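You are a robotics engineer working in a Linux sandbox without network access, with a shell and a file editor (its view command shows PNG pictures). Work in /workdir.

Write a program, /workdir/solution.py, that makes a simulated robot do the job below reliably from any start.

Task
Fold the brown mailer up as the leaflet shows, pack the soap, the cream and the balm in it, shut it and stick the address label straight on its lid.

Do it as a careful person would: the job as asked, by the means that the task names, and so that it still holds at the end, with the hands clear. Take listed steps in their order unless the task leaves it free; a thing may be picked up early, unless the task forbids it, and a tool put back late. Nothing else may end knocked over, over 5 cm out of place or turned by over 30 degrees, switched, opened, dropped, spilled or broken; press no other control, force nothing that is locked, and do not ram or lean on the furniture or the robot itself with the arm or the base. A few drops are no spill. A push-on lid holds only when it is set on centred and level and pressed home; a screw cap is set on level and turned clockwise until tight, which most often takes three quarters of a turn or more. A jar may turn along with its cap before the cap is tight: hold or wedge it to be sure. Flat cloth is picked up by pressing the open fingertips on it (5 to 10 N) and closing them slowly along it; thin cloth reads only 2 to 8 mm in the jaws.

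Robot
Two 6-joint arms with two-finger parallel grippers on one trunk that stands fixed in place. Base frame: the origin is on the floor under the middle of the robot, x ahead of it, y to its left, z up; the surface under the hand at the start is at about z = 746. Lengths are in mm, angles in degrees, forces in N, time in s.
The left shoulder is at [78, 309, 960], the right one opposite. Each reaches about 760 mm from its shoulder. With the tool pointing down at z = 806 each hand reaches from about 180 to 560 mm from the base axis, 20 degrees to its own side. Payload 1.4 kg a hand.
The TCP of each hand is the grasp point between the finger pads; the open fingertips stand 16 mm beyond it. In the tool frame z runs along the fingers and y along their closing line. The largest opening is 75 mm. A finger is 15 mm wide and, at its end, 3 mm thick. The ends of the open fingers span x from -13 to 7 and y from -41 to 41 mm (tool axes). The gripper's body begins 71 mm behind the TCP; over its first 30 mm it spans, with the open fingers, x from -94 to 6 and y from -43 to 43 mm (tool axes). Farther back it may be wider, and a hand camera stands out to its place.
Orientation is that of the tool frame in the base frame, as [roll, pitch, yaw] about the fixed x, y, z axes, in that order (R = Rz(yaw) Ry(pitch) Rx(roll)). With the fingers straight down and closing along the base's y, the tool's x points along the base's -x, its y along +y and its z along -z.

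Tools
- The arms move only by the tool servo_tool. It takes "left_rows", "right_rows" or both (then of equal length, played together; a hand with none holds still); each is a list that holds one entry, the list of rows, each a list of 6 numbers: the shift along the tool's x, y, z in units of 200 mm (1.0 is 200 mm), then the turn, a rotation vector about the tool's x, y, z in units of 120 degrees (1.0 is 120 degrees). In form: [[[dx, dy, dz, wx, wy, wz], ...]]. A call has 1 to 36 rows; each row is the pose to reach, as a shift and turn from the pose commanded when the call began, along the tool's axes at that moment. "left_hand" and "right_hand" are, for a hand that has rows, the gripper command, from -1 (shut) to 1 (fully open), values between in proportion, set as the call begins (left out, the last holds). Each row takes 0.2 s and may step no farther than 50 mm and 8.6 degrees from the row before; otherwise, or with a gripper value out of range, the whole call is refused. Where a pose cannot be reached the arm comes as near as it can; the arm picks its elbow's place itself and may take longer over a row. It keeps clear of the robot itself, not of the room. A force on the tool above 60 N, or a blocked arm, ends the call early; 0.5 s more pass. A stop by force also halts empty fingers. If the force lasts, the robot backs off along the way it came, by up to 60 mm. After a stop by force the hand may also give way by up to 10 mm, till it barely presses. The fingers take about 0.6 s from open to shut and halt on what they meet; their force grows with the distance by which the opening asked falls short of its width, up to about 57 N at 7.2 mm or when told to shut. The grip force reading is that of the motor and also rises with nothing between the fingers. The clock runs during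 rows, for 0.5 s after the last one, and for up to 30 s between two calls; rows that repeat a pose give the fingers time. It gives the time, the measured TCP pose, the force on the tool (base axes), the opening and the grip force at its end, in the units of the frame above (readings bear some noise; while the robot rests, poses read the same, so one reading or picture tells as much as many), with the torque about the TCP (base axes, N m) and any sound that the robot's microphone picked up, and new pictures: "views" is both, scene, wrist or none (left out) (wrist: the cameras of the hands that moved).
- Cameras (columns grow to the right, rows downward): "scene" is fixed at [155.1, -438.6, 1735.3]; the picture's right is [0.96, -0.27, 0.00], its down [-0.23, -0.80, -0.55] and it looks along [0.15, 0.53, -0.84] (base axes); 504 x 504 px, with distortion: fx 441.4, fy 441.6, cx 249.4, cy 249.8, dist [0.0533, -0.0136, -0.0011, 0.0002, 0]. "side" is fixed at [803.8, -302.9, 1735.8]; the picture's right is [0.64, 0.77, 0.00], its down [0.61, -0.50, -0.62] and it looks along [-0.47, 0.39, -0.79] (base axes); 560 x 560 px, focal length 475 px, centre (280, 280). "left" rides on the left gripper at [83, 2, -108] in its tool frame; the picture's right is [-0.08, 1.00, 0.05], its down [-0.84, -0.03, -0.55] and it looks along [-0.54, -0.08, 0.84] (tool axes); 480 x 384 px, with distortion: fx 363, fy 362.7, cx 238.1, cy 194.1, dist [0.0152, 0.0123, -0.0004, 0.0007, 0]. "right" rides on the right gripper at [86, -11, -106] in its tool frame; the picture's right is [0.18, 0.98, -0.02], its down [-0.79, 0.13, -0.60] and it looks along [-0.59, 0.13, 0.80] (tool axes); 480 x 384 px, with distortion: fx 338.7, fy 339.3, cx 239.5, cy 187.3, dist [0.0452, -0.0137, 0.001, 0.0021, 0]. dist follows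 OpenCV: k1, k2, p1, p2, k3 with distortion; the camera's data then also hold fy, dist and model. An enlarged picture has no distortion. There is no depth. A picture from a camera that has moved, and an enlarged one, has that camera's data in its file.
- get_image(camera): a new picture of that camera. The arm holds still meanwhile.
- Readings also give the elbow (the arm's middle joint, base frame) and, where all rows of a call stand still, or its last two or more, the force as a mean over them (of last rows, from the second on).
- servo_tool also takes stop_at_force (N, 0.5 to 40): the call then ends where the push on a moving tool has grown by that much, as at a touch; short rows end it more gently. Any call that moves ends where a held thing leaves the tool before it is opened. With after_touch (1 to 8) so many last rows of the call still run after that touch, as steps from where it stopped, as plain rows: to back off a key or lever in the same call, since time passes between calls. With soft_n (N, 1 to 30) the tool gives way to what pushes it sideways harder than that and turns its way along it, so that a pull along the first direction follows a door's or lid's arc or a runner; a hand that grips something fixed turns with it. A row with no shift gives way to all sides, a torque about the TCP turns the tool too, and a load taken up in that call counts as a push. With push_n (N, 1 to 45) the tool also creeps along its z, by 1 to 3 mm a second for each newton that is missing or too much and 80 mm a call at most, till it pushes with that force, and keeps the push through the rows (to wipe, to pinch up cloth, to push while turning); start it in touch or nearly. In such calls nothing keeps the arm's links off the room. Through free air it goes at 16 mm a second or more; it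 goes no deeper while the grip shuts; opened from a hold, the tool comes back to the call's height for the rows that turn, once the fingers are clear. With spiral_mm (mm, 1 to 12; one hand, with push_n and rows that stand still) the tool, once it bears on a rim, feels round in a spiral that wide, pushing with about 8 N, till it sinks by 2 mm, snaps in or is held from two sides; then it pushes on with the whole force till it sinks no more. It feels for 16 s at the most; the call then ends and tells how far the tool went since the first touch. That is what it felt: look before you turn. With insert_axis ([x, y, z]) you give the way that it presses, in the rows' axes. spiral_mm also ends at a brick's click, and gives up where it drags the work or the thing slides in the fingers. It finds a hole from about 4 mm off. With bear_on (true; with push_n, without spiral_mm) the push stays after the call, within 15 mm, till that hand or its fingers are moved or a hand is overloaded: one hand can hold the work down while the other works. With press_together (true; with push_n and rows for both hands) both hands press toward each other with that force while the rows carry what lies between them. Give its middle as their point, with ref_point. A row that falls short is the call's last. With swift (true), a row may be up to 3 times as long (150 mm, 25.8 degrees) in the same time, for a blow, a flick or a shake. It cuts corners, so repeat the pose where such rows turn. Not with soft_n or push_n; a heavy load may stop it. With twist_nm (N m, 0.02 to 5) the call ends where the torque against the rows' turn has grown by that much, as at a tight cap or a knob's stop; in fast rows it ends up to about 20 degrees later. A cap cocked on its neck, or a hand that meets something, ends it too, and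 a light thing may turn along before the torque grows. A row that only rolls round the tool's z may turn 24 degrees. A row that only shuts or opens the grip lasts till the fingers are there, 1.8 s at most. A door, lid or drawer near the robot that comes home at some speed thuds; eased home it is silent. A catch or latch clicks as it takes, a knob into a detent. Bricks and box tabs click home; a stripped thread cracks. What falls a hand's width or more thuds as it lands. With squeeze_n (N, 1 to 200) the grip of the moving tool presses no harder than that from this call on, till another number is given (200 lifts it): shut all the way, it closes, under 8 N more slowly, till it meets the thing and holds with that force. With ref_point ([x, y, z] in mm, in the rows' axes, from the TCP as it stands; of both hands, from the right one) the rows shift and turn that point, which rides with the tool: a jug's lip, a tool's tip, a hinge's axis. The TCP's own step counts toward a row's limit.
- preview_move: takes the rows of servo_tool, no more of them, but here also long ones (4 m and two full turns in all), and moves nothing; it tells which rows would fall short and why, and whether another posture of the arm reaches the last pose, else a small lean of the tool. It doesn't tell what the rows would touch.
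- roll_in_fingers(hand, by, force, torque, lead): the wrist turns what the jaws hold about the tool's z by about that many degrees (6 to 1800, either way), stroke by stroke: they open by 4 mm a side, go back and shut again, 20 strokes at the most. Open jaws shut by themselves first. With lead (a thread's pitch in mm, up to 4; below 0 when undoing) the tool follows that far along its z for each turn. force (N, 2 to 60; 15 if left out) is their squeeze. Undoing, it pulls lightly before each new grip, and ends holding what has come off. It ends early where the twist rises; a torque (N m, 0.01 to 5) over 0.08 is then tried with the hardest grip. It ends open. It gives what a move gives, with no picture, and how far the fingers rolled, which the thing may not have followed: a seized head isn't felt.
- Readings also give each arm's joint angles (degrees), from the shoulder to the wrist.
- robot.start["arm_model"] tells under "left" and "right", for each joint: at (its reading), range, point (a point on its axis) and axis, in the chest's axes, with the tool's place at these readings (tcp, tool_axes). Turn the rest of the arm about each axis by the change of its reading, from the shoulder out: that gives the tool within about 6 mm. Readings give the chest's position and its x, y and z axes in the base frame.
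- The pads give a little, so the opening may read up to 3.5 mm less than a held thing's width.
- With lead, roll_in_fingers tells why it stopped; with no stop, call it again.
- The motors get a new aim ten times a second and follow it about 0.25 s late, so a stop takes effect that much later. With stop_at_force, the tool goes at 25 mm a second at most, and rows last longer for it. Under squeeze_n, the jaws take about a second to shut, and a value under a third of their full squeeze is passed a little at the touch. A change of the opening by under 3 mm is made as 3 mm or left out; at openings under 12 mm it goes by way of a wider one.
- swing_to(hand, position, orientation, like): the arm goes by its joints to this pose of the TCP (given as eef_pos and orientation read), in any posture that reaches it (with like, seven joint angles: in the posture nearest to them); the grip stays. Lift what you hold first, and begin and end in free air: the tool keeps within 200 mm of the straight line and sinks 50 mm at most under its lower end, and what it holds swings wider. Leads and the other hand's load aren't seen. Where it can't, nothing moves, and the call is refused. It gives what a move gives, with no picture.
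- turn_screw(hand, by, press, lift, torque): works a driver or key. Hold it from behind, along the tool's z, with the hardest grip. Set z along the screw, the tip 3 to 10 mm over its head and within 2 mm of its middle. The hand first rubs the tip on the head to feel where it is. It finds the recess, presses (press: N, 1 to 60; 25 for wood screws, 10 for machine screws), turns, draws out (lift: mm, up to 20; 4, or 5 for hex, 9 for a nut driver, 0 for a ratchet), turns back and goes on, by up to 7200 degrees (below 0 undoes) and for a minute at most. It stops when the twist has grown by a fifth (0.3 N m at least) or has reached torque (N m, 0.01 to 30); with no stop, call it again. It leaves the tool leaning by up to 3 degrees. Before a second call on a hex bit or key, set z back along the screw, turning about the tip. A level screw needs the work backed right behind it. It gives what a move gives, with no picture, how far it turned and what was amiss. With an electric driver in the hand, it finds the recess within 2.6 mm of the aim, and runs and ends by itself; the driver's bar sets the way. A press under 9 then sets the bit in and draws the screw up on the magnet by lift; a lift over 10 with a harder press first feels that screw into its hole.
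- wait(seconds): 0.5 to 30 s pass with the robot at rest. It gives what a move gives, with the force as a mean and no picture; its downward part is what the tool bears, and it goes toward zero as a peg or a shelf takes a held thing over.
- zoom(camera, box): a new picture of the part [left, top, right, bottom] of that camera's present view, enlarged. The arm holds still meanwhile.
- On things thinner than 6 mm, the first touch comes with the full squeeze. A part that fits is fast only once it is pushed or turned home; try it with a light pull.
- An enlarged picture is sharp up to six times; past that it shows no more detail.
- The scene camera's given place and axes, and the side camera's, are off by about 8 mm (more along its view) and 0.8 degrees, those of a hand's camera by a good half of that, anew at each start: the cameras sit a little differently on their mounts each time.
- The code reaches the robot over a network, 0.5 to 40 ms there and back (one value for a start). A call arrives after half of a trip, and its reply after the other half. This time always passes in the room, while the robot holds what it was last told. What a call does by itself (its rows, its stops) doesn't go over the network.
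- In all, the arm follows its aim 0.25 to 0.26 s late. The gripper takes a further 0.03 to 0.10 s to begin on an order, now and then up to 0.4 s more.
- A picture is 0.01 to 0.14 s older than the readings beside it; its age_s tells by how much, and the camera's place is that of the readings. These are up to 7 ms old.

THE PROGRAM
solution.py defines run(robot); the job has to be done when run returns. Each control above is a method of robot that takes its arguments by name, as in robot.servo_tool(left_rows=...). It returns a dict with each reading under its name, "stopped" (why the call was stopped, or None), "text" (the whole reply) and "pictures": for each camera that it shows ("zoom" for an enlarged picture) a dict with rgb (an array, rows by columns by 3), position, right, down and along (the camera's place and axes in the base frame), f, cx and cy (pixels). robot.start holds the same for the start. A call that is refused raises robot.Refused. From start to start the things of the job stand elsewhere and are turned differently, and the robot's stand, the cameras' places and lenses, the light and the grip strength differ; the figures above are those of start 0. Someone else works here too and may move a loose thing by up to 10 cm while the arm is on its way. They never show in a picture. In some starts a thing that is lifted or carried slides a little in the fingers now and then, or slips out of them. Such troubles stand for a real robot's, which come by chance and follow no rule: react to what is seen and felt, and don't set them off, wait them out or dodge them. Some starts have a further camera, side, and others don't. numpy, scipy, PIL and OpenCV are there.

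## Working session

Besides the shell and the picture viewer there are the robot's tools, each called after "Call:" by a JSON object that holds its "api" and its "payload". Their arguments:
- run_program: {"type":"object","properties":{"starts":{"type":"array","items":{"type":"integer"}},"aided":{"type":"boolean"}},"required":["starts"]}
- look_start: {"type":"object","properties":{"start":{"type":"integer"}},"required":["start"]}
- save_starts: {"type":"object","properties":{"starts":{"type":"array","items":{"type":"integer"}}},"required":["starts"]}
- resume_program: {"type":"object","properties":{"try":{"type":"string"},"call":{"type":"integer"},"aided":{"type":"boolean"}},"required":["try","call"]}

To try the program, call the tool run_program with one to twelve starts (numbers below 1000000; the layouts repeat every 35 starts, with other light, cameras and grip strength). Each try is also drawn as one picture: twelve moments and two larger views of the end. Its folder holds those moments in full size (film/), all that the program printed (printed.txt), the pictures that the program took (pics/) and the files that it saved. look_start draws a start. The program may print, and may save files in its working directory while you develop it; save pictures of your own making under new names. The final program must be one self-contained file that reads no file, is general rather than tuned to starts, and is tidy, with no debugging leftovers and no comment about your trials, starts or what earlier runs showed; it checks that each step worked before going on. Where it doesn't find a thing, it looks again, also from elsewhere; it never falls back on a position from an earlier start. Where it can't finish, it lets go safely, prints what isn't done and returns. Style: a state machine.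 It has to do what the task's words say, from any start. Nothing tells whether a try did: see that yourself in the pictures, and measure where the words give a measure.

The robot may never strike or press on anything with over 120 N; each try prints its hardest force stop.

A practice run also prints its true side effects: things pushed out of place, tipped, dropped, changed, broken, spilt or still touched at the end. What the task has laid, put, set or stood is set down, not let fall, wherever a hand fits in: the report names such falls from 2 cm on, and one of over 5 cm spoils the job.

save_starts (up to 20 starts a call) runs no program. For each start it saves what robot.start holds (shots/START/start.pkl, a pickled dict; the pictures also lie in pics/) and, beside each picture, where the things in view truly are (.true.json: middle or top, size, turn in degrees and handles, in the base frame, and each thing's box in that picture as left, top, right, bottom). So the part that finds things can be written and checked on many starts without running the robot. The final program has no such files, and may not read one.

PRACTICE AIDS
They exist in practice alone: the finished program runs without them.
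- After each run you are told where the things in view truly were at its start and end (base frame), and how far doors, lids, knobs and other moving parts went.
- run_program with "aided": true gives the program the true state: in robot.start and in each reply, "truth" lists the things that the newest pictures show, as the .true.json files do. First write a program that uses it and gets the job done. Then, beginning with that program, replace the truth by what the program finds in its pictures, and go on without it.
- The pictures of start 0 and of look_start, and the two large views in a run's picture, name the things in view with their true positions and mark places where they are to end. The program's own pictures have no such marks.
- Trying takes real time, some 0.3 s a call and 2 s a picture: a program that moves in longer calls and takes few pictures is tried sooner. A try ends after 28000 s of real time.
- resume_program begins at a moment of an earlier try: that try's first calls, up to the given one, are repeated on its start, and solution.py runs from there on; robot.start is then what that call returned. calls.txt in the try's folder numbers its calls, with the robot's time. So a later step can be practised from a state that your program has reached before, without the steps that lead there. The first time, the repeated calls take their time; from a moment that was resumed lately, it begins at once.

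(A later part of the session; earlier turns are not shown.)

```bash
cd /workdir && cat src/a_kin.py src/b_card.py
```

```text
import math
import re
from collections import namedtuple

import cv2
import numpy as np
from scipy import ndimage
from scipy.optimize import least_squares
from scipy.spatial.transform import Rotation

HANDS = ("left", "right")
JOINTS = [0, 1, 3, 4, 5, 6]
EX, EY, EZ = np.eye(3)
DOWN = np.diag([-1.0, 1.0, -1.0])


# ---------------------------------------------------------------- geometry

def vec(*a):
    return np.array(a, float)


def unit(v):
    return v / np.linalg.norm(v, axis=-1, keepdims=True)


def rot(axis, deg):
    x, y, z = axis
    k = np.array([[0, -z, y], [z, 0, -x], [-y, x, 0]], float)
    a = math.radians(deg)
    return np.eye(3) + math.sin(a) * k + (1 - math.cos(a)) * (k @ k)


def rotvec(w):
    n = math.sqrt(w[0] ** 2 + w[1] ** 2 + w[2] ** 2)
    return rot(np.asarray(w) / n, n) if n > 1e-12 else np.eye(3)


def logrot(r):
    return Rotation.from_matrix(r).as_rotvec(degrees=True)


def frame(r=None, p=None):
    t = np.eye(4)
    if r is not None:
        t[:3, :3] = r
    if p is not None:
        t[:3, 3] = p
    return t


def inv(t):
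    return frame(t[:3, :3].T, -t[:3, :3].T @ t[:3, 3])


def apply(t, pts):
    return np.asarray(pts, float) @ t[:3, :3].T + t[:3, 3]


def hinge(point, axis, deg):
    r = rot(axis, deg)
    return frame(r, point - r @ point)


def wrap(deg, period=360.0):
    return (deg + period / 2) % period - period / 2


def blend(a, b, s):
    w = logrot(a[:3, :3].T @ b[:3, :3])
    return frame(a[:3, :3] @ rotvec(w * s), a[:3, 3] + s * (b[:3, 3] - a[:3, 3]))


def gap(a, b):
    """Shift (mm) and turn (degrees), in base axes, that lead from pose a to pose b."""
    return np.r_[b[:3, 3] - a[:3, 3], logrot(b[:3, :3] @ a[:3, :3].T)]


def nudge(t, d):
    return frame(rotvec(d[3:]) @ t[:3, :3], t[:3, 3] + d[:3])


class Chain:
    """Forward and inverse kinematics of one arm, from the model that the robot gives."""

    def __init__(self, start, hand):
        m = start["arm_model"][hand]
        chest = frame(np.array(start["chest axes"], float).T, start["chest position"])
        self.at = np.array(m["at"], float)[JOINTS]
        self.low, self.high = np.array(m["range"], float)[JOINTS].T
        self.points = apply(chest, np.array(m["point"], float)[JOINTS])
        self.axes = unit(np.array(m["axis"], float)[JOINTS] @ chest[:3, :3].T)
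        tool = chest @ frame(np.array(m["tool_axes"], float).T, m["tcp"])
        self.tool = frame(Rotation.from_matrix(tool[:3, :3]).as_matrix(), tool[:3, 3])

    def links(self, q):
        """The tool's pose, and a point and the direction of each joint's axis; leading axes of q broadcast."""
        a = np.radians(q - self.at)[..., None, None]
        k = np.swapaxes(np.cross(self.axes[:, None], np.eye(3)), 1, 2)
        t = np.tile(np.eye(4), a.shape)
        t[..., :3, :3] += np.sin(a) * k + (1 - np.cos(a)) * (k @ k)
        t[..., :3, 3:] = self.points[..., None] - t[..., :3, :3] @ self.points[..., None]
        for i in range(1, 6):
            t[..., i, :, :] = t[..., i - 1, :, :] @ t[..., i, :, :]
        points = t[..., :3, :3] @ self.points[..., None] + t[..., :3, 3:]
        return t[..., 5, :, :] @ self.tool, points[..., 0], (t[..., :3, :3] @ self.axes[..., None])[..., 0]

    def jacobian(self, q):
        t, points, axes = self.links(q)
        return t, np.vstack([np.cross(axes, t[:3, 3] - points).T * math.pi / 180, axes.T])

    def solve(self, target, q):
        """Joint angles nearest to the pose, and by how much (mm plus degrees) they miss it."""
        q = np.array(q, float)
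        weight = vec(1, 1, 1, 3, 3, 3)
        for _ in range(60):
            t, jac = self.jacobian(q)
            err = gap(t, target)
            if np.abs(err).max() < 0.01:
                break
            jac = jac * weight[:, None]
            step = np.linalg.solve(jac.T @ jac + 0.02 * np.eye(6), jac.T @ (err * weight))
            q = np.clip(q + step * min(1.0, 20 / np.abs(step).max()), self.low, self.high)
        return q, float(np.linalg.norm(err))

    def posture(self, poses):
        """Closed-form joint angles for many tool poses, with the places of elbow, forearm end and wrist."""
        base, shoulder, elbow, fore, pivot, _ = self.points
        upper, lower = np.linalg.norm(elbow - shoulder), np.linalg.norm(fore - elbow)
        centre = pivot + self.axes[4] * ((fore - pivot) @ self.axes[4])
        bend = math.degrees(math.acos((elbow - shoulder) @ (fore - elbow) / upper / lower)) - self.at[2]
        x, z = poses[..., :3, 0], poses[..., :3, 2]
        wrist = poses[..., :3, :3] @ apply(inv(self.tool), centre) + poses[..., :3, 3]
        out = unit((wrist - base) * vec(1, 1, 0))
        side = np.cross(EZ, out)
        lean = (z * side).sum(-1)
        link = unit(z - lean[..., None] * side)
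        end = wrist - np.linalg.norm(centre - fore) * link
        root = base + out * np.hypot(*(shoulder - base)[:2]) + EZ * (shoulder - base)[2]
        far = np.linalg.norm(end - root, axis=-1)
        lift = (np.arctan2(((end - root) * out).sum(-1), (end - root)[..., 2])
                - np.arccos(np.clip((upper ** 2 + far ** 2 - lower ** 2) / (2 * upper * far), -1, 1)))
        fold = np.degrees(np.arccos(np.clip((far ** 2 - upper ** 2 - lower ** 2) / (2 * upper * lower), -1, 1)))
        fold = np.where(fold > 8, fold - bend, -90)
        pitch = np.degrees(np.arctan2((link * out).sum(-1), link[..., 2]))
        rest = np.cross(side, link)
        roll = np.arctan2((x * np.cross(z, rest)).sum(-1), (x * rest).sum(-1))
        mirror = self.axes[0, 2]
        q = np.stack([mirror * np.degrees(np.arctan2(out[..., 1], out[..., 0])), np.degrees(lift), fold,
                      wrap(pitch - np.degrees(lift) - fold), 90 - mirror * np.degrees(np.arcsin(lean)),
                      mirror * np.degrees(roll)], -1)
        knee = root + upper * (np.sin(lift)[..., None] * out + np.cos(lift)[..., None] * EZ)
        return q, np.stack([root, knee, end, wrist, wrist - 62 * rest], -2)

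    def margin(self, q):
        return np.minimum(q - self.low, self.high - q).min(-1)
from a_kin import *  # DEV


# ---------------------------------------------------------------- the mailer's shape
# Mailer frame: origin on the table under the middle of the bottom, x toward the lid,
# y to the left, z up. Lengths are those of the die cut.

THICK = 3.0
MID = THICK / 2
DEPTH, WIDTH, HEIGHT = 56.5, 98.3, 63.0
LID_AT, TUCK_AT, TUCK_END = 119.4, 227.8, 284.4
EAR_AT, EAR_END = 95.0, 147.5
TOP_AT, INNER_AT, INNER_END = 161.4, 168.1, 229.5
WING_AT, WING_END = 86.7, 141.1
SIGN = {"left": 1, "right": -1}


class Panel:
    """A stiff part of the blank. Its rim lists (x, y, cut): cut marks the edge to the next corner."""

    def __init__(self, parent, point, axis, rim, holes=()):
        self.parent, self.point, self.axis = parent, vec(*point, MID), np.array(axis, float)
        self.outline = np.array([c[:2] for c in rim], float)
        places, normals = [], []
        for loop, way in [(rim, 1)] + [(hole, -1) for hole in holes]:
            xy = np.array([c[:2] for c in loop], float)
            nxt = np.roll(xy, -1, 0)
            way *= np.sign((xy[:, 0] * nxt[:, 1] - xy[:, 1] * nxt[:, 0]).sum())
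            for a, b, corner in zip(xy, nxt, loop):
                length = np.linalg.norm(b - a)
                count = max(1, int((length - 3) / 4))
                if corner[2] and length > 4:
                    for s in (np.arange(count) - (count - 1) / 2) * 4 / length + 0.5:
                        places.append([*(a + s * (b - a)), MID])
                        normals.append(way * vec(b[1] - a[1], a[0] - b[0], 0) / length)
        self.places, self.normals = np.reshape(places, (-1, 3)), np.reshape(normals, (-1, 3))
        self.corner = self.outline.min(0) - 2
        cover = np.ones((np.ptp(self.outline, axis=0)[::-1] + 5).astype(int), np.uint8)
        cv2.fillPoly(cover, [np.round((self.outline - self.corner) * 8).astype(np.int32)], 0, shift=3)
        self.beside = ndimage.distance_transform_edt(cover) - ndimage.distance_transform_edt(1 - cover)

    def outside(self, xy):
        """How far points in the panel's plane lie beyond its rim; negative within."""
        within = np.clip(xy - self.corner, 0, np.array(self.beside.shape[::-1]) - 1)
        i = np.round(within).astype(int)
        return self.beside[i[..., 1], i[..., 0]] + np.linalg.norm(xy - self.corner - within, axis=-1)

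    def covers(self, xy):
        return self.outside(xy) < 0


def die_cut():
    def both(half):
        back = [(x, -y, half[i - 1][2] if i else 0) for i, (x, y, _) in enumerate(half)]
        return half + back[::-1]

    slots = [[(a * 17.7, b * 89.6, 1), (a * 41.3, b * 89.6, 1), (a * 41.3, b * 94.1, 1), (a * 17.7, b * 94.1, 1)]
             for a in (1, -1) for b in (1, -1)]
    panels = {
        "bottom": Panel(None, (-DEPTH, 0), -EY, both([(-DEPTH, WIDTH, 0), (DEPTH, WIDTH, 0)]), slots),
        "front": Panel(None, (-DEPTH, 0), EY, both(
            [(-DEPTH, 95.7, 0), (-119.1, 95.7, 1), (-119.1, 11, 1), (-113.6, 9.5, 1), (-109.6, 5.5, 1),
             (-108.1, 0.1, 1)])),
        "back": Panel("bottom", (DEPTH, 0), -EY, both([(DEPTH, 95.7, 0), (LID_AT, 95.7, 0)])),
        "lid": Panel("back", (LID_AT, 0), -EY, both(
            [(LID_AT, 87.7, 0), (220.7, 87.7, 1), (228.4, 87.7, 1), (228.4, 82.7, 0)])),
        "tuck": Panel("lid", (TUCK_AT, 0), -EY, both(
            [(TUCK_AT, 82.7, 1), (264.4, 82.7, 1), (272.1, 81.2, 1), (278.5, 76.8, 1), (282.9, 70.4, 1),
             (TUCK_END, 62.7, 1)])),
    }
    ear = [(59.4, EAR_AT, 1), (59.4, 144, 1), (62.6, EAR_END, 1), (101.3, EAR_END, 1), (115.1, 122.8, 1),
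           (116.9, EAR_AT, 0)]
    for side, s in SIGN.items():
        for name, parent, at, rim in (
            ("outer", "bottom", WIDTH, [(-56.5, WIDTH, 1), (-57.7, 104, 1), (-57.7, 162.2, 0), (57.7, 162.2, 1),
                                        (57.7, 104, 1), (56.5, WIDTH, 0)]),
            ("top", side + " outer", TOP_AT, [(-53.7, TOP_AT, 1), (-53.6, INNER_AT, 0), (53.6, INNER_AT, 1),
                                              (53.7, TOP_AT, 0)]),
            ("inner", side + " top", INNER_AT, [
                (-53.6, INNER_AT, 1), (-50.7, INNER_END, 1), (-40.5, INNER_END, 0), (-38.5, 232.5, 0),
                (-20.5, 232.5, 0), (-18.5, INNER_END, 1), (18.5, INNER_END, 0), (20.5, 232.5, 0), (38.5, 232.5, 0),
                (40.5, INNER_END, 1), (50.7, INNER_END, 1), (53.6, INNER_AT, 0)]),
            ("front ear", "front", EAR_AT, [(-x, y, cut) for x, y, cut in ear]),
            ("back ear", "back", EAR_AT, ear),
            ("wing", "lid", WING_AT, [(121.4, WING_AT, 1), (123.9, 98, 1), (130.6, 110, 1), (141.2, 122.2, 1),
                                      (153.7, 132.2, 1), (167.9, WING_END, 1), (202.9, WING_END, 1),
                                      (221.2, WING_AT, 0)]),
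        ):
            panels[f"{side} {name}"] = Panel(parent, (0, s * at), s * EX, [(x, s * y, cut) for x, y, cut in rim])
    return panels


PANELS = die_cut()


def folded(angles):
    """Pose of each panel in the mailer frame. Bottom and front wall both swing up from the table, about one crease."""
    poses = {}
    for name, p in PANELS.items():
        poses[name] = poses.get(p.parent, np.eye(4)) @ hinge(p.point, p.axis, angles.get(name, 0.0))
    return poses


def cut_edges(angles):
    """Points along all cut edges with their outward normals and their panels' normals."""
    poses = folded(angles)
    places = np.vstack([apply(poses[n], p.places) for n, p in PANELS.items()])
    normals = np.vstack([p.normals @ poses[n][:3, :3].T for n, p in PANELS.items()])
    faces = np.vstack([np.tile(poses[n][:3, 2], (len(p.places), 1)) for n, p in PANELS.items()])
    return places, normals, faces


EDGE_OWNER = np.concatenate([[n] * len(p.places) for n, p in PANELS.items()])


def in_sight(angles, places, owners, eye):
    """Which points no other panel hides from the eye."""
    seen = np.ones(len(places), bool)
    for name, t in folded(angles).items():
        back = inv(t)
        a, b = apply(back, places), apply(back, eye)
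        s = (MID - a[:, 2]) / (b[2] - a[:, 2] + 1e-9)
        cross = a + s[:, None] * (b - a)
        seen &= ~((s > 0) & (s < 1) & (np.abs(a[:, 2] - MID) > MID + 0.2) & (owners != name)
                  & PANELS[name].covers(cross[:, :2]))
    return seen


# ---------------------------------------------------------------- pictures

class View:
    """A picture with its camera."""

    def __init__(self, picture):
        self.rgb = np.asarray(picture["rgb"], np.uint8)
        axes = np.c_[picture["right"], picture["down"], picture["along"]]
        self.pose = frame(Rotation.from_matrix(axes).as_matrix(), picture["position"])
        self.f = vec(picture["f"], picture.get("fy", picture["f"]))
        self.centre = vec(picture["cx"], picture["cy"]) - 0.5
        self.dist = np.array(picture.get("dist", np.zeros(5)), float)
        log = np.log(self.rgb.astype(np.float32) + 6)
        self.layers = np.dstack([np.log(self.rgb.astype(np.float32) @ np.float32([0.3, 0.59, 0.11]) + 6),
                                 log[..., 0] - log[..., 1], log[..., 1] - log[..., 2]])
        self.free = np.ones(self.rgb.shape[:2], np.float32)

    def distort(self, xy):
        k1, k2, p1, p2, k3 = self.dist
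        x, y = xy[..., 0], xy[..., 1]
        r2 = np.minimum(x * x + y * y, 1.5)
        s = 1 + r2 * (k1 + r2 * (k2 + r2 * k3))
        return np.stack([x * s + 2 * p1 * x * y + p2 * (r2 + 2 * x * x),
                         y * s + p1 * (r2 + 2 * y * y) + 2 * p2 * x * y], -1)

    def project(self, pts, pose):
        c = apply(inv(pose), pts)
        xy = np.clip(c[..., :2] / np.maximum(c[..., 2:], 1e-3), -4, 4)
        return self.distort(xy) * self.f + self.centre

    def rays(self, px, pose):
        seen = (np.asarray(px, float) - self.centre) / self.f
        xy = seen.copy()
        for _ in range(5):
            xy += seen - self.distort(xy)
        return np.concatenate([xy, np.ones_like(xy[..., :1])], -1) @ pose[:3, :3].T

    def on_plane(self, px, pose, z):
        d = self.rays(px, pose)
        return pose[:3, 3] + d * (z - pose[2, 3]) / d[..., 2:]


def sample(image, px):
    """The image's values at these pixels; zero outside."""
    flat = np.ascontiguousarray(px, np.float32).reshape(-1, px.shape[-2], 2)
    out = cv2.remap(image, flat, None, cv2.INTER_LINEAR, borderMode=cv2.BORDER_CONSTANT)
    return out.reshape(px.shape[:-1] + image.shape[2:])


def plan_grid(low, high, step, z):
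    x, y = np.meshgrid(np.arange(low[0], high[0], step), np.arange(low[1], high[1], step))
    return np.dstack([x, y, np.full_like(x, z)])


def placed(x, y, yaw, z=0.0):
    return frame(rot(EZ, yaw), (x, y, z))


def search_blank(view, pose, reach, yaws, step):
    """Best place of the flat blank on the plane z = 0, within reach of the origin, and its score."""
    half = np.ceil((300 + np.asarray(reach)) / step) * step
    px = view.project(plan_grid(-half, half + 1, step, THICK), pose)
    coarse = max(0.5, 0.4 * step * view.f[0] / np.linalg.norm(pose[:3, 3]))
    valid = cv2.erode((sample(view.free, px) > 0.99).astype(np.float32), np.ones((5, 5)))
    red = cv2.GaussianBlur(sample(cv2.GaussianBlur(view.layers[..., 1], (0, 0), coarse), px), (0, 0), 1.0)
    slope = np.dstack(np.gradient(red)[::-1])
    slope *= (valid / (np.linalg.norm(slope, axis=2) + 0.02))[..., None]
    dark = cv2.morphologyEx(view.layers[..., 0], cv2.MORPH_BLACKHAT, np.ones((7, 7)))
    dark = sample(cv2.GaussianBlur(np.clip(dark - 0.1, 0, 0.4), (0, 0), coarse), px) * valid
    dark = cv2.GaussianBlur(dark, (0, 0), 1.0) - cv2.GaussianBlur(dark, (0, 0), 4.0)
    field = np.dstack([slope, 5 * dark]).astype(np.float32)
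    places, normals, _ = cut_edges({})
    size = int(np.ceil(300 / step))
    best = (-1.0, None)
    for yaw in yaws:
        r = rot(EZ, yaw)
        p, n = places @ r.T, normals @ r.T
        facing = (n * unit(pose[:3, 3] - p)).sum(1) > 0.1
        stencil = np.zeros((2 * size + 1, 2 * size + 1, 3), np.float32)
        i = np.round(p[:, :2] / step).astype(int) + size
        np.add.at(stencil, (i[:, 1], i[:, 0]), np.c_[-n[:, :2], facing])
        _, score, _, at = cv2.minMaxLoc(cv2.matchTemplate(field, stencil, cv2.TM_CCORR))
        if score > best[0]:
            best = (score, placed(*((np.array(at) + size) * step - half), yaw))
    return best[1], best[0]


def profiles(view, px, across, reach):
    """The picture's layers along short lines through px, and whether each line is unobstructed."""
    offsets = np.arange(-reach, reach + 0.1, 0.5)
    line = px[:, None] + offsets[None, :, None] * across[:, None]
    along = across[:, None, ::-1] * vec(1, -1)
    values = sum(sample(view.layers, line + k * along) for k in (-1.5, 0, 1.5)) / 3
    return offsets, values, sample(view.free, line) > 0.99


def peaks(offsets, score, spread):
    """Sub-pixel place and height of the best peak in each row, nearer ones preferred."""
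    top = (score >= np.roll(score, 1, 1)) & (score > np.roll(score, -1, 1))
    i = np.argmax(np.where(top, np.minimum(score, 2.5) * np.exp(-0.5 * (offsets / spread) ** 2), 0), 1)
    i = np.clip(i, 1, len(offsets) - 2)
    a, b, c = (score[np.arange(len(i)), i + k] for k in (-1, 0, 1))
    shift = np.clip(0.5 * (a - c) / np.minimum(a - 2 * b + c, -1e-9), -1, 1)
    return offsets[i] + 0.5 * shift, np.where(top[np.arange(len(i)), i] & (np.minimum(a, c) > 0), b, 0)


def match_edges(view, pose, angles, spread, only=None):
    """Look for the mailer's cut edges near where they should show.

    Returns the edge points used, how far off their panel's middle plane each is taken,
    the search directions, the found pixels and a weight for each.
    """
    places, normals, faces = cut_edges(angles)
    sight = unit(pose[:3, 3] - places)
    side = np.sign((faces * sight).sum(1))
    px = view.project(places, pose)
    along = view.project(places + np.cross(faces, normals), pose) - px
    across = unit(along[:, ::-1] * vec(1, -1) + 1e-9)
    across *= np.sign(((view.project(places + normals, pose) - px) * across).sum(1))[:, None]
    width = np.abs(((view.project(places + THICK * faces, pose) - px) * across).sum(1))
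    dark = ((normals * sight).sum(1) > 0) & (width > 0.5)
    lift = np.where(dark, 0, side * MID)
    px = view.project(places + lift[:, None] * faces, pose)
    use = (sample(view.free, px) > 0.99) & in_sight(angles, places, EDGE_OWNER, pose[:3, 3])
    use &= ~crowded(angles, places + 2.6 * normals)
    if only is not None:
        use &= np.isin(EDGE_OWNER, only)
    index = np.flatnonzero(use)
    if not len(index):
        return index, lift[index], across[index], px[index], lift[index]
    px, across, width, dark = px[index], across[index], width[index], dark[index]
    margin = 0.5 * width.max() + 3
    offsets, values, free = profiles(view, px, across, np.ceil(2.5 * spread + margin))
    light = ndimage.gaussian_filter1d(values[..., 0], 1.2, axis=1)
    rise = np.gradient(light, axis=1)
    rows, cols = np.arange(len(px))[:, None], np.arange(len(offsets))[None]
    k = np.maximum(np.round(width), 2).astype(int)[:, None]
    before, after = -rise[rows, np.maximum(cols - k, 0)], rise[rows, np.minimum(cols + k, cols.max())]
    ridge = np.where(np.minimum(before, after) > 0, np.sqrt(np.abs(before * after)), 0) / 0.04
    step = -ndimage.gaussian_filter1d(values[..., 1], 2.5, axis=1, order=1) / 0.009
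    score = np.where(dark[:, None], ridge, step) * ndimage.minimum_filter1d(free, 13, axis=1)
    score[:, np.abs(offsets) > 2.5 * spread + 0.6] = 0
    offset, height = peaks(offsets, score, spread)
    weight = np.clip(height - 0.4, 0, 1) * np.where(dark, 1.0, 0.5)
    return index, lift[index], across, px + offset[:, None] * across, weight


def crowded(angles, points):
    """Which points lie within some panel: an edge so close to another is no clear feature."""
    hit = np.zeros(len(points), bool)
    for name, t in folded(angles).items():
        p = apply(inv(t), points)
        hit |= (np.abs(p[:, 2] - MID) < MID) & PANELS[name].covers(p[:, :2]) & (EDGE_OWNER != name)
    return hit


def refine(x, sigma, measure, spreads):
    """Robust Gauss-Newton fit. measure(x, spread) gives a residual function and weights."""
    x0, x = np.array(x, float), np.array(x, float)
    prior = 1 / np.asarray(sigma, float) ** 2
    for spread in spreads:
        residual, weight = measure(x, spread)
        r = residual(x)
        jac = np.stack([(residual(x + d) - r) / 0.02 for d in 0.02 * np.eye(len(x))], 1)
        step = np.zeros(len(x))
        for _ in range(6):
            w = weight / (1 + ((r + jac @ step) / (0.4 * spread)) ** 2) / (0.5 * spread) ** 2
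            info = jac.T @ (jac * w[:, None])
            step = -np.linalg.solve(info + np.diag(prior), jac.T @ (w * r) + prior * (x - x0))
        x += step
    return x, info, residual(x), weight


def fit_camera(view, pose, angles, sigma, spreads, only=None):
    """The camera's pose in the mailer frame, with its information matrix and the edges' agreement."""
    def measure(x, spread):
        index, lift, across, found, weight = match_edges(view, nudge(pose, x), angles, spread, only)
        places, _, faces = cut_edges(angles)
        pts = places[index] + lift[:, None] * faces[index]
        return (lambda y: ((view.project(pts, nudge(pose, y)) - found) * across).sum(1)), weight

    x, info, r, weight = refine(np.zeros(6), sigma, measure, spreads)
    good = int(((np.abs(r) < 1.2) & (weight > 0.1)).sum())
    return nudge(pose, x), info, good, good / max(len(r), 1)
```

```bash
cd /workdir && cat src/c_rig.py src/d_plan.py
```

```text
from b_card import *  # DEV


# ---------------------------------------------------------------- the arms
# The work frame has the base's axes, with z = 0 on the table top.

TIP = vec(0, 0, 16)
FRICTION = vec(0.15, 0.39, 0.18, 0.14, 0.24, 0.23)
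BACKLASH = 0.13
STIFFNESS = vec(78, 78, 74, 14, 14, 11)
# Errors of an arm: joint zeros, joint scales, sag of the wrist, stand, camera mount.
ERROR_MEAN = np.r_[0, 0.6, 0.4, 0, 0, 0, -0.2, 0, -0.4, 0, -0.2, 0, 0.4, 0.1, 0.2, 0.13,
                   0, 0, 0, 0, -0.9, 0, np.zeros(6)]
ERROR_SIGMA = np.r_[1.2, 1.2, 1.2, 2.5, 2.5, 2.5, 0.3, 0.8, 0.6, 0.7, 0.5, 0.2, 0.3, 0.3, 0.1, 0.1,
                    20, 20, 12, 0.4, 0.5, 1.0, 5, 4, 5, 0.4, 0.4, 0.4]
# Half the thickness of the shut fingers along the tool's z.
FINGER_Z, FINGER_HALF = vec(-63, -53, -12, 16), vec(23.3, 23.3, 6.3, 1.9)


class Failure(Exception):
    """A step that cannot be finished."""


def tool_pose(tip, pointing, front):
    """Tool pose with the fingertips at tip, the fingers along pointing and the camera toward front."""
    z = unit(np.asarray(pointing, float))
    y = unit(np.cross(z, front))
    return tip_pose(tip, np.c_[np.cross(y, z), y, z])


def tip_pose(tip, r):
    return frame(r, np.asarray(tip, float) - r @ TIP)


def shifted(t, d):
    return frame(t[:3, :3], t[:3, 3] + d)


def reading(reply, hand):
    turn = Rotation.from_euler("xyz", reply[hand + "_orientation"], degrees=True)
    return frame(turn.as_matrix(), reply[hand + "_eef_pos"])


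class Arm:
    """One arm: what it reads, what it was last told, and where its tool truly is."""

    def __init__(self, start, hand, table):
        self.hand, self.chain = hand, Chain(start, hand)
        self.stand = frame(p=(0, 0, -table))
        self.errors = ERROR_MEAN.copy()
        self.aim = reading(start, hand)
        self.mount = inv(self.aim) @ View(start["pictures"][hand]).pose
        self.way, self.push = np.zeros(6), np.zeros(3)
        self.sights, self.outline, self.load = [], None, []
        self.q, self.slack = self.chain.at, 0.0
        self.read(start)
        self.wanted = self.q

    def read(self, reply):
        seed = np.array(reply[self.hand + "_joint angles"], float)[JOINTS]
        q = self.chain.solve(reading(reply, self.hand), seed)[0]
        self.slack = np.clip(self.slack + (q[0] - self.q[0]) / BACKLASH, -1, 1)
        self.q = q
        self.opening = reply[self.hand + "_grip_width"]
        self.force = np.array(reply.get(self.hand + "_mean force", reply[self.hand + "_contact_force"]), float)

    def true_pose(self, q, slack, errors=None):
        e = self.errors if errors is None else errors
        tool, points, axes = self.chain.links(q)
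        load = (np.cross(apply(tool, vec(-44, 0, -115)) - points[3:5], -0.011 * EZ) * axes[3:5]).sum(1)
        dq = e[:6] + e[6:12] * (q - vec(20, 50, 70, 45, 90, 0)) / 100
        dq[0] -= BACKLASH * slack
        dq[3:5] += e[12:14] * load + e[14:16] * np.tanh(load / 0.1)
        return self.foot(e) @ self.chain.links(q + dq)[0]

    def foot(self, errors):
        """The robot's base frame in the work frame, as this arm finds it."""
        root = self.chain.points[0]
        return self.stand @ frame(rotvec(errors[19:22]), errors[16:19] + root) @ frame(p=-root)

    @property
    def pose(self):
        return self.true_pose(self.q, self.slack)

    @property
    def tip(self):
        return apply(self.pose, TIP)

    @property
    def goal(self):
        return self.true_pose(self.wanted, self.way[0])

    def eye(self, errors=None):
        e = self.errors if errors is None else errors
        return self.mount @ frame(rotvec(e[25:28]), e[22:25])

    def posture(self, poses):
        """Nearly exact joint readings for many true tool poses, and the places of the arm's joints."""
        foot = self.foot(self.errors)
        q, joints = self.chain.posture(inv(foot) @ np.asarray(poses))
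        return q - self.errors[:6], apply(foot, joints)

    def poses(self, postures):
        return self.foot(self.errors) @ self.chain.links(postures + self.errors[:6])[0]

    def lead(self, q, push):
        """How far the joints' commands have to lie ahead for the fingertips to exert this push."""
        tool, points, axes = self.chain.links(q)
        tip = tool[..., None, :3, :3] @ TIP + tool[..., None, :3, 3]
        return np.degrees(np.cross(axes, tip - points) @ push / 1000 / STIFFNESS)

    def lag(self, pose=None):
        """The further push that would bring the fingertips to where they are wanted."""
        leads = np.stack([self.lead(self.q, axis) for axis in np.eye(3)], 1)
        wanted = self.wanted if pose is None else self.joints(pose, self.slack)
        return np.linalg.lstsq(leads / FRICTION[:, None], (wanted - self.q) / FRICTION, rcond=None)[0]

    def joints(self, pose, slack=0.0):
        exact = self.posture(pose)[0]
        q = np.clip(exact, self.chain.low, self.chain.high)
        for _ in range(2):
            q = q + wrap(exact - self.posture(self.true_pose(q, slack))[0])
        return q

    def rows(self, path, pushes):
        """Rows for true tool poses, led so that the soft joints overcome their friction and exert the pushes."""
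        aims = [self.aim]
        for pose, push in zip(path, pushes):
            q = self.joints(pose, self.way[0])
            if self.chain.margin(q) < -3:
                raise Failure(f"the {self.hand} hand cannot reach its next pose")
            way = np.clip(self.way + (q - self.wanted) / 0.12, -1, 1)
            q[0] += BACKLASH * (way[0] - self.way[0])
            self.wanted, self.way = q, way
            self.push = np.array(push, float)
            lead = FRICTION * way + self.lead(q, self.push)
            aim = self.chain.links(np.clip(q + lead, self.chain.low + 1, self.chain.high - 1))[0]
            step = gap(aims[-1], aim)
            excess = max(np.linalg.norm(step[:3]) / 49.5, np.linalg.norm(step[3:]) / 8.5)
            aims.append(aim if excess <= 1 else blend(aims[-1], aim, 1 / excess))
        back, self.aim = inv(aims.pop(0)), aims[-1]
        return [[float(v) for v in np.r_[d[:3, 3] / 200, logrot(d[:3, :3]) / 120]] for d in (back @ a for a in aims)]

    def restart(self):
        self.aim, self.wanted, self.way = self.chain.links(self.q)[0], self.q, np.zeros(6)
        self.push = np.zeros(3)

    def view(self, picture):
        """The hand camera's picture, with its true pose and with the fingers masked."""
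        view = View(picture)
        view.pose = self.pose @ self.eye()
        for s in (1, -1):
            for rim in ([(7, 16), (-7, 16), (7, -12), (-34, -12)], [(7, -12), (-34, -12), (7, -66), (-96, -50)]):
                corners = [(x, s * (self.opening / 2 + k * np.interp(z - 13 * (z < -20), FINGER_Z, FINGER_HALF)), z)
                           for x, z in rim for k in (0, 1)] + [(7, s * (self.opening / 2 + 23.3), -53)] * (rim[0][1] < 0)
                hull = cv2.convexHull(np.round(view.project(np.array(corners), self.eye())).astype(np.int32))
                cv2.fillConvexPoly(view.free, hull, 0)
        body = [(x, y, z) for x in (7, -96) for y in (-62, 62) for z in (-60, -80)]
        cv2.fillConvexPoly(view.free, cv2.convexHull(view.project(np.array(body), self.eye()).astype(np.int32)), 0)
        view.free = cv2.erode(view.free, np.ones((7, 7) if self.outline else (31, 31)))
        return view

    def trace_fingers(self, views):
        """Find the outline of the shut fingers in pictures with different backgrounds."""
        view = views[0]
        light = cv2.GaussianBlur(np.median([v.layers[..., 0] for v in views], axis=0), (0, 0), 0.8)
        z = np.r_[np.arange(12, -10, -2.0), np.arange(-16, -48, -3.0)]
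        half = np.interp(z, FINGER_Z, FINGER_HALF)
        places = np.vstack([np.c_[0 * z + 6.3, s * half, z] for s in (1, -1)] + [[6.1, 0, 15.6]] * 6)
        outward = np.vstack([np.tile(s * EY, (len(z), 1)) for s in (1, -1)] + [unit(EX + EZ)] * 6)
        px = view.project(places, self.mount)
        across = unit(view.project(places + outward, self.mount) - px)
        shifts = np.stack(np.meshgrid(np.arange(-30, 31), np.arange(-30, 31)), -1).reshape(-1, 1, 2)
        contrast = sample(light, px + shifts + 2 * across) - sample(light, px + shifts - 2 * across)
        px = px + shifts[np.argmax(contrast.sum(1))]
        offsets = np.arange(-9, 9.1, 0.5)
        rise = np.gradient(np.exp(sample(light, px[:, None] + offsets[:, None] * across[:, None])), axis=1)
        offset, _ = peaks(offsets, rise / rise.max(), 8)
        self.outline = (view, places, across, px + offset[:, None] * across)

    def calibrate(self):
        """Fit the arm's errors to the camera poses that were measured against the blank."""
        def residual(e):
            parts = [root @ gap(seen, inv(place) @ self.true_pose(q, slack, e) @ self.eye(e))
                     for q, slack, place, seen, root in self.sights]
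            if self.outline:
                view, places, across, found = self.outline
                parts.append(((view.project(places, self.eye(e)) - found) * across).sum(1) / 3)
            return np.concatenate(parts + [(e - ERROR_MEAN) / ERROR_SIGMA])

        count = 6 * len(self.sights)
        for _ in range(2):
            r = residual(self.errors)
            jac = np.stack([(residual(self.errors + d) - r) / 0.01 for d in 0.01 * np.eye(len(ERROR_MEAN))], 1)
            w = np.ones(len(r))
            for _ in range(8):
                step = -np.linalg.solve(jac.T @ (jac * w[:, None]), jac.T @ (w * r))
                misfit = ((r + jac @ step)[:count].reshape(-1, 6) ** 2).mean(1)
                w[:count] = np.repeat(1 / (1 + misfit / 3), 6)
            self.errors = self.errors + step
        return misfit


def steps_between(a, b, shift, turn):
    d = gap(a, b)
    return max(1, math.ceil(np.linalg.norm(d[:3]) / shift), math.ceil(np.linalg.norm(d[3:]) / turn))


def through(start, poses, speed):
    """Row poses along straight lines through the given poses, at about speed mm/s."""
    path = []
    for a, b in zip([start] + list(poses), poses):
        n = steps_between(a, b, min(0.2 * speed, 42), 7.0)
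        at_tip = frame(p=TIP)
        path += [blend(a @ at_tip, b @ at_tip, (i + 1) / n) @ inv(at_tip) for i in range(n)]
    return path


class Rig:
    """Both arms and the cameras, moved and read in the work frame."""

    def __init__(self, robot):
        self.robot = robot
        start = robot.start
        self.table = start["chest position"][2] - 210
        self.arms = {h: Arm(start, h, self.table) for h in HANDS}
        self.fixed = {c: View(p) for c, p in start["pictures"].items() if c not in HANDS}
        for view in self.fixed.values():
            view.pose = shifted(view.pose, -self.table * EZ)
        self.heard = ""

    def call(self, tool, **args):
        reply = getattr(self.robot, tool)(**args)
        if "left_eef_pos" in reply:
            for arm in self.arms.values():
                arm.read(reply)
        self.heard += " ".join(str(v) for k, v in reply.items() if "sound" in k or "heard" in k)
        trace(self, tool, args, reply)  # TRACE
        return reply

    def play(self, paths, grips=None, pushes=None, **options):
        """Run row poses for one or both hands, with a push of the fingertips for each row."""
        count = max(len(p) for p in paths.values())
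        paths = {h: p + p[-1:] * (count - len(p)) for h, p in paths.items()}
        pushes = {h: list((pushes or {}).get(h, [np.zeros(3)])) for h in paths}
        pushes = {h: p + p[-1:] * (count - len(p)) for h, p in pushes.items()}
        first = 0
        for _ in range(count // 36 + 6):
            part = slice(first, min(first + 36, count))
            args = {h + "_rows": [self.arms[h].rows(p[part], pushes[h][part])] for h, p in paths.items()}
            for h, width in (grips or {}).items():
                args[h + "_hand"] = float(np.clip(width / 37.5 - 1, -1, 1))
            reply = self.call("servo_tool", **args, **options)
            stopped = reply["stopped"] or ""
            if "left the tool" in stopped and len(paths) == 1:
                # Card that springs away from the fingers counts as lost; whoever carries checks the grip.
                row = re.search(r"row (\d+)", stopped)
                first = min(first + int(row[1]), part.stop) - 1 if row else part.stop - 1
                self.arms[next(iter(paths))].restart()
                continue
            if stopped or any("out of reach" in key for key in reply):
                for h in paths:
                    self.settle(h, reply)
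                break
            for h in paths:
                if abs(self.arms[h].way[0]) == 1:
                    self.arms[h].slack = self.arms[h].way[0]
            first = part.stop
            if first == count:
                return
        raise Failure(f"a move of the {' and '.join(paths)} hand ended early")

    def settle(self, hand, reply):
        """After a call that ended early, command the hand to where it is."""
        self.arms[hand].restart()
        try:
            self.call("swing_to", hand=hand, position=list(reply[hand + "_eef_pos"]),
                      orientation=list(reply[hand + "_orientation"]))
        except self.robot.Refused:
            pass

    def line(self, hand, poses, speed=100, grip=None, push=(0, 0, 0), **options):
        path = through(self.arms[hand].goal, poses, speed)
        self.play({hand: path}, None if grip is None else {hand: grip}, {hand: [vec(*push)]}, **options)

    def press(self, hand, push, rows=3):
        arm = self.arms[hand]
        self.play({hand: [arm.goal] * rows}, None, {hand: np.linspace(arm.push, push, rows + 1)[1:]})

    def grip(self, hand, width, rows=3, **options):
        self.play({hand: [self.arms[hand].goal] * rows}, {hand: width}, **options)

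    def sweep(self, hand, a, b):
        """Row poses from a to b: the fingertips go straight while the wrist turns the way its joints allow."""
        arm = self.arms[hand]
        qa, qb = arm.joints(a), arm.joints(b)
        pa, pb = apply(a, TIP), apply(b, TIP)
        n = steps_between(a, b, 40, 7.0)
        for _ in range(30):
            path = [tip_pose(pa + s * (pb - pa), arm.true_pose(qa + s * (qb - qa), 0.0)[:3, :3])
                    for s in np.arange(1, n + 1) / n]
            if arm.chain.margin(arm.posture(path)[0]).min() < 1:
                path = [arm.true_pose(qa + s * (qb - qa), 0.0) for s in np.arange(1, n + 1) / n]
            if all(steps_between(p, q, 44, 7.6) == 1 for p, q in zip([a] + path, path)):
                break
            n += 1 + n // 10
        return path

    def picture(self, camera):
        picture = self.call("get_image", camera=camera)["pictures"][camera]
        if camera in HANDS:
            return self.arms[camera].view(picture)
        view = View(picture)
        view.pose = self.fixed[camera].pose
        return view

    def close_up(self, camera, points):
        """An enlarged picture from a fixed camera that takes in these points."""
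        whole = self.fixed[camera]
        px = whole.project(points, whole.pose)
        size = np.array(whole.rgb.shape[1::-1])
        half = np.clip(0.5 * np.ptp(px, axis=0).max() + 6, size.min() / 12, size.min() / 2)
        middle = np.clip(0.5 * (px.min(0) + px.max(0)), half, size - half)
        box = [int(round(v)) for v in np.r_[middle - half, middle + half]]
        view = View(self.call("zoom", camera=camera, box=box)["pictures"]["zoom"])
        view.pose = whole.pose
        return view
from c_rig import *  # DEV


# ---------------------------------------------------------------- room to move

def hand_spheres(opening):
    """Spheres (x, y, z, radius) in tool axes that fill the gripper and its camera."""
    spheres = []
    for z in (14.5, 11.5, 8.5, 5.5, 2, -2, -7, -13, -21, -31, -42, -53):
        r = np.interp(z, FINGER_Z, FINGER_HALF) / 2
        back = np.interp(z, (-53, -46, -33, 16), (-95, -73, -53, -6))
        for x in np.linspace(6.5 - r, back + 1.3 * r, 2 + int((6.5 - back) / (8 + 2 * r))):
            spheres += [(x, s * (opening / 2 + r), z, r + 0.5) for s in (1, -1)]
    reach = max(39, opening / 2 + 24) - 11
    spheres += [(x, y, -74, 14) for x in np.linspace(-4, -85, 4) for y in np.linspace(-reach, reach, 4)]
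    spheres += [(-44, 0, z, 30) for z in (-105, -135)] + [(-80, 0, -98, 17), (84, 0, -120, 21)]
    spheres += [(x, 0, -120, 9) for x in (-5, 15, 35, 55)]
    return np.array(spheres, float)


LINK_BLEND = np.array([np.eye(5)[i] * (1 - s) + np.eye(5)[i + 1] * s for i in (0, 1) for s in np.arange(0, 1, 0.2)]
                      + list(np.eye(5)[2:]))
LINK_RADII = vec(48, 38, 38, 38, 48, 52, 42, 38, 38, 38, 44, 40, 48)


def body_spheres(arm, poses, opening=0.0, loaded=False):
    """Centres (pose, sphere, 3) and radii of the whole arm at these tool poses, and its joints' margins."""
    poses = np.asarray(poses)
    q, joints = arm.posture(poses)
    hand = np.vstack([hand_spheres(opening), *arm.load * loaded])
    centres = hand[:, :3] @ np.swapaxes(poses[..., :3, :3], -1, -2) + poses[..., None, :3, 3]
    return np.concatenate([centres, LINK_BLEND @ joints], -2), np.r_[hand[:, 3], LINK_RADII], arm.chain.margin(q)


Block = namedtuple("Block", "place half")


def box_distance(points, place, half):
    d = np.abs(apply(inv(place), points)) - half
    return np.linalg.norm(np.maximum(d, 0), axis=-1) + np.minimum(d.max(-1), 0)


def plate_gap(arm, q, opening, push=np.zeros(3)):
    """Room left before the robot would refuse these postures as too near its own mounting plate."""
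    tools = arm.chain.links(q + arm.lead(q, push))[0]
    hand = hand_spheres(opening)
    hand = np.vstack([hand[hand[:, 3] > 6], (-44, 0, -175, 38)])
    centres = hand[:, :3] @ np.swapaxes(tools[..., :3, :3], -1, -2) + tools[..., None, :3, 3]
    plate = frame(p=arm.chain.points[0] * vec(1, 0, 1) - 80 * EZ)
    return (box_distance(centres, plate, vec(126, 430, 36)) - hand[:, 3]).min(-1)


def sphere_gap(a, ra, b, rb):
    """Least gap between two sets of spheres; leading axes broadcast."""
    a, b = a.astype(np.float32), b.astype(np.float32)
    d2 = (a * a).sum(-1)[..., :, None] + (b * b).sum(-1)[..., None, :] - 2 * a @ np.swapaxes(b, -1, -2)
    return (np.sqrt(np.maximum(d2, 0)) - (ra[:, None] + rb).astype(np.float32)).min((-1, -2))


def card_distance(points, place, angles, skip=()):
    """Distance of points from the mailer's panels."""
    best = np.full(points.shape[:-1], 90.0)
    for name, t in folded(angles).items():
        if name not in skip:
            p = apply(inv(place @ t), points)
            above = np.maximum(np.abs(p[..., 2] - MID) - MID, 0)
            near = above < best
            beside = PANELS[name].outside(p[near][:, :2])
            best[near] = np.minimum(best[near], np.where(above[near] > 0, np.hypot(above[near], np.maximum(beside, 0)),
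                                                         np.maximum(beside, -6)))
    return best


# How far (mm) a degree of each joint moves the hand.
LEVER = vec(8, 8, 7, 4.5, 3.5, 2)


def joint_line(a, b):
    return np.linspace(a, b, 2 + int(np.linalg.norm((b - a) * LEVER) / 7))[1:]


def search_way(start, goal, free):
    """Corners of a free way in joint space, found by growing a tree from each end."""
    random = np.random.default_rng(0)
    trees = [[(start, None)], [(goal, None)]]

    def grow(tree, aim):
        i = int(np.argmin([np.linalg.norm((aim - q) * LEVER) for q, _ in tree]))
        line = joint_line(tree[i][0], aim)
        count = 0
        for first in range(0, len(line), 12):
            if count == first:
                count += int(np.cumprod(free(line[first:first + 12])).sum())
        if count > 2 or count == len(line):
            tree.append((line[-1 if count == len(line) else count - 2], i))
        return count == len(line)

    def branch(tree, i):
        return [] if i is None else [tree[i][0]] + branch(tree, tree[i][1])

    for turn in range(1500):
        near, far = trees[turn % 2], trees[1 - turn % 2]
        aim = near[random.integers(len(near))][0] + random.normal(size=6) * random.choice((20, 50, 110)) / LEVER
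        if grow(near, aim) and grow(far, aim):
            way = branch(trees[0], -1)[::-1] + branch(trees[1], -1)[1:]
            short = [0]
            while short[-1] < len(way) - 1:
                short.append(next(k for k in range(len(way) - 1, short[-1], -1)
                                  if k == short[-1] + 1 or free(joint_line(way[short[-1]], way[k])).all()))
            return [way[k] for k in short]
    return None


def leaning(heading, tilt, spin):
    """Tool axes with the wrist leant by tilt toward heading and the camera toward about spin (degrees)."""
    return rot(rot(EZ, heading) @ EY, tilt) @ rot(EZ, spin + 180) @ DOWN


def all_leanings():
    turns = []
    for tilt in range(0, 101, 11):
        count = max(1, round(32 * math.sin(math.radians(tilt))))
        turns += [leaning(360 * i / count, tilt, spin) for i in range(count) for spin in range(0, 360, 18)]
    return np.array(turns)


LEANINGS = all_leanings()
STANCES = np.array([leaning(spin, tilt, spin) for spin in range(0, 360, 10) for tilt in range(-30, 31, 10)])


def poses_at(points, turns, spot=TIP):
    """Tool poses with these axes that bring the tool's spot to the points."""
    poses = np.tile(np.eye(4), (len(turns), 1, 1))
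    poses[:, :3, :3], poses[:, :3, 3] = turns, points - turns @ spot
    return poses


def turn_between(a, b):
    """Angles (degrees) between each of the axes a and each of the axes b."""
    return np.degrees(np.arccos(np.clip((a.reshape(-1, 9) @ b.reshape(-1, 9).T - 1) / 2, -1, 1)))
```

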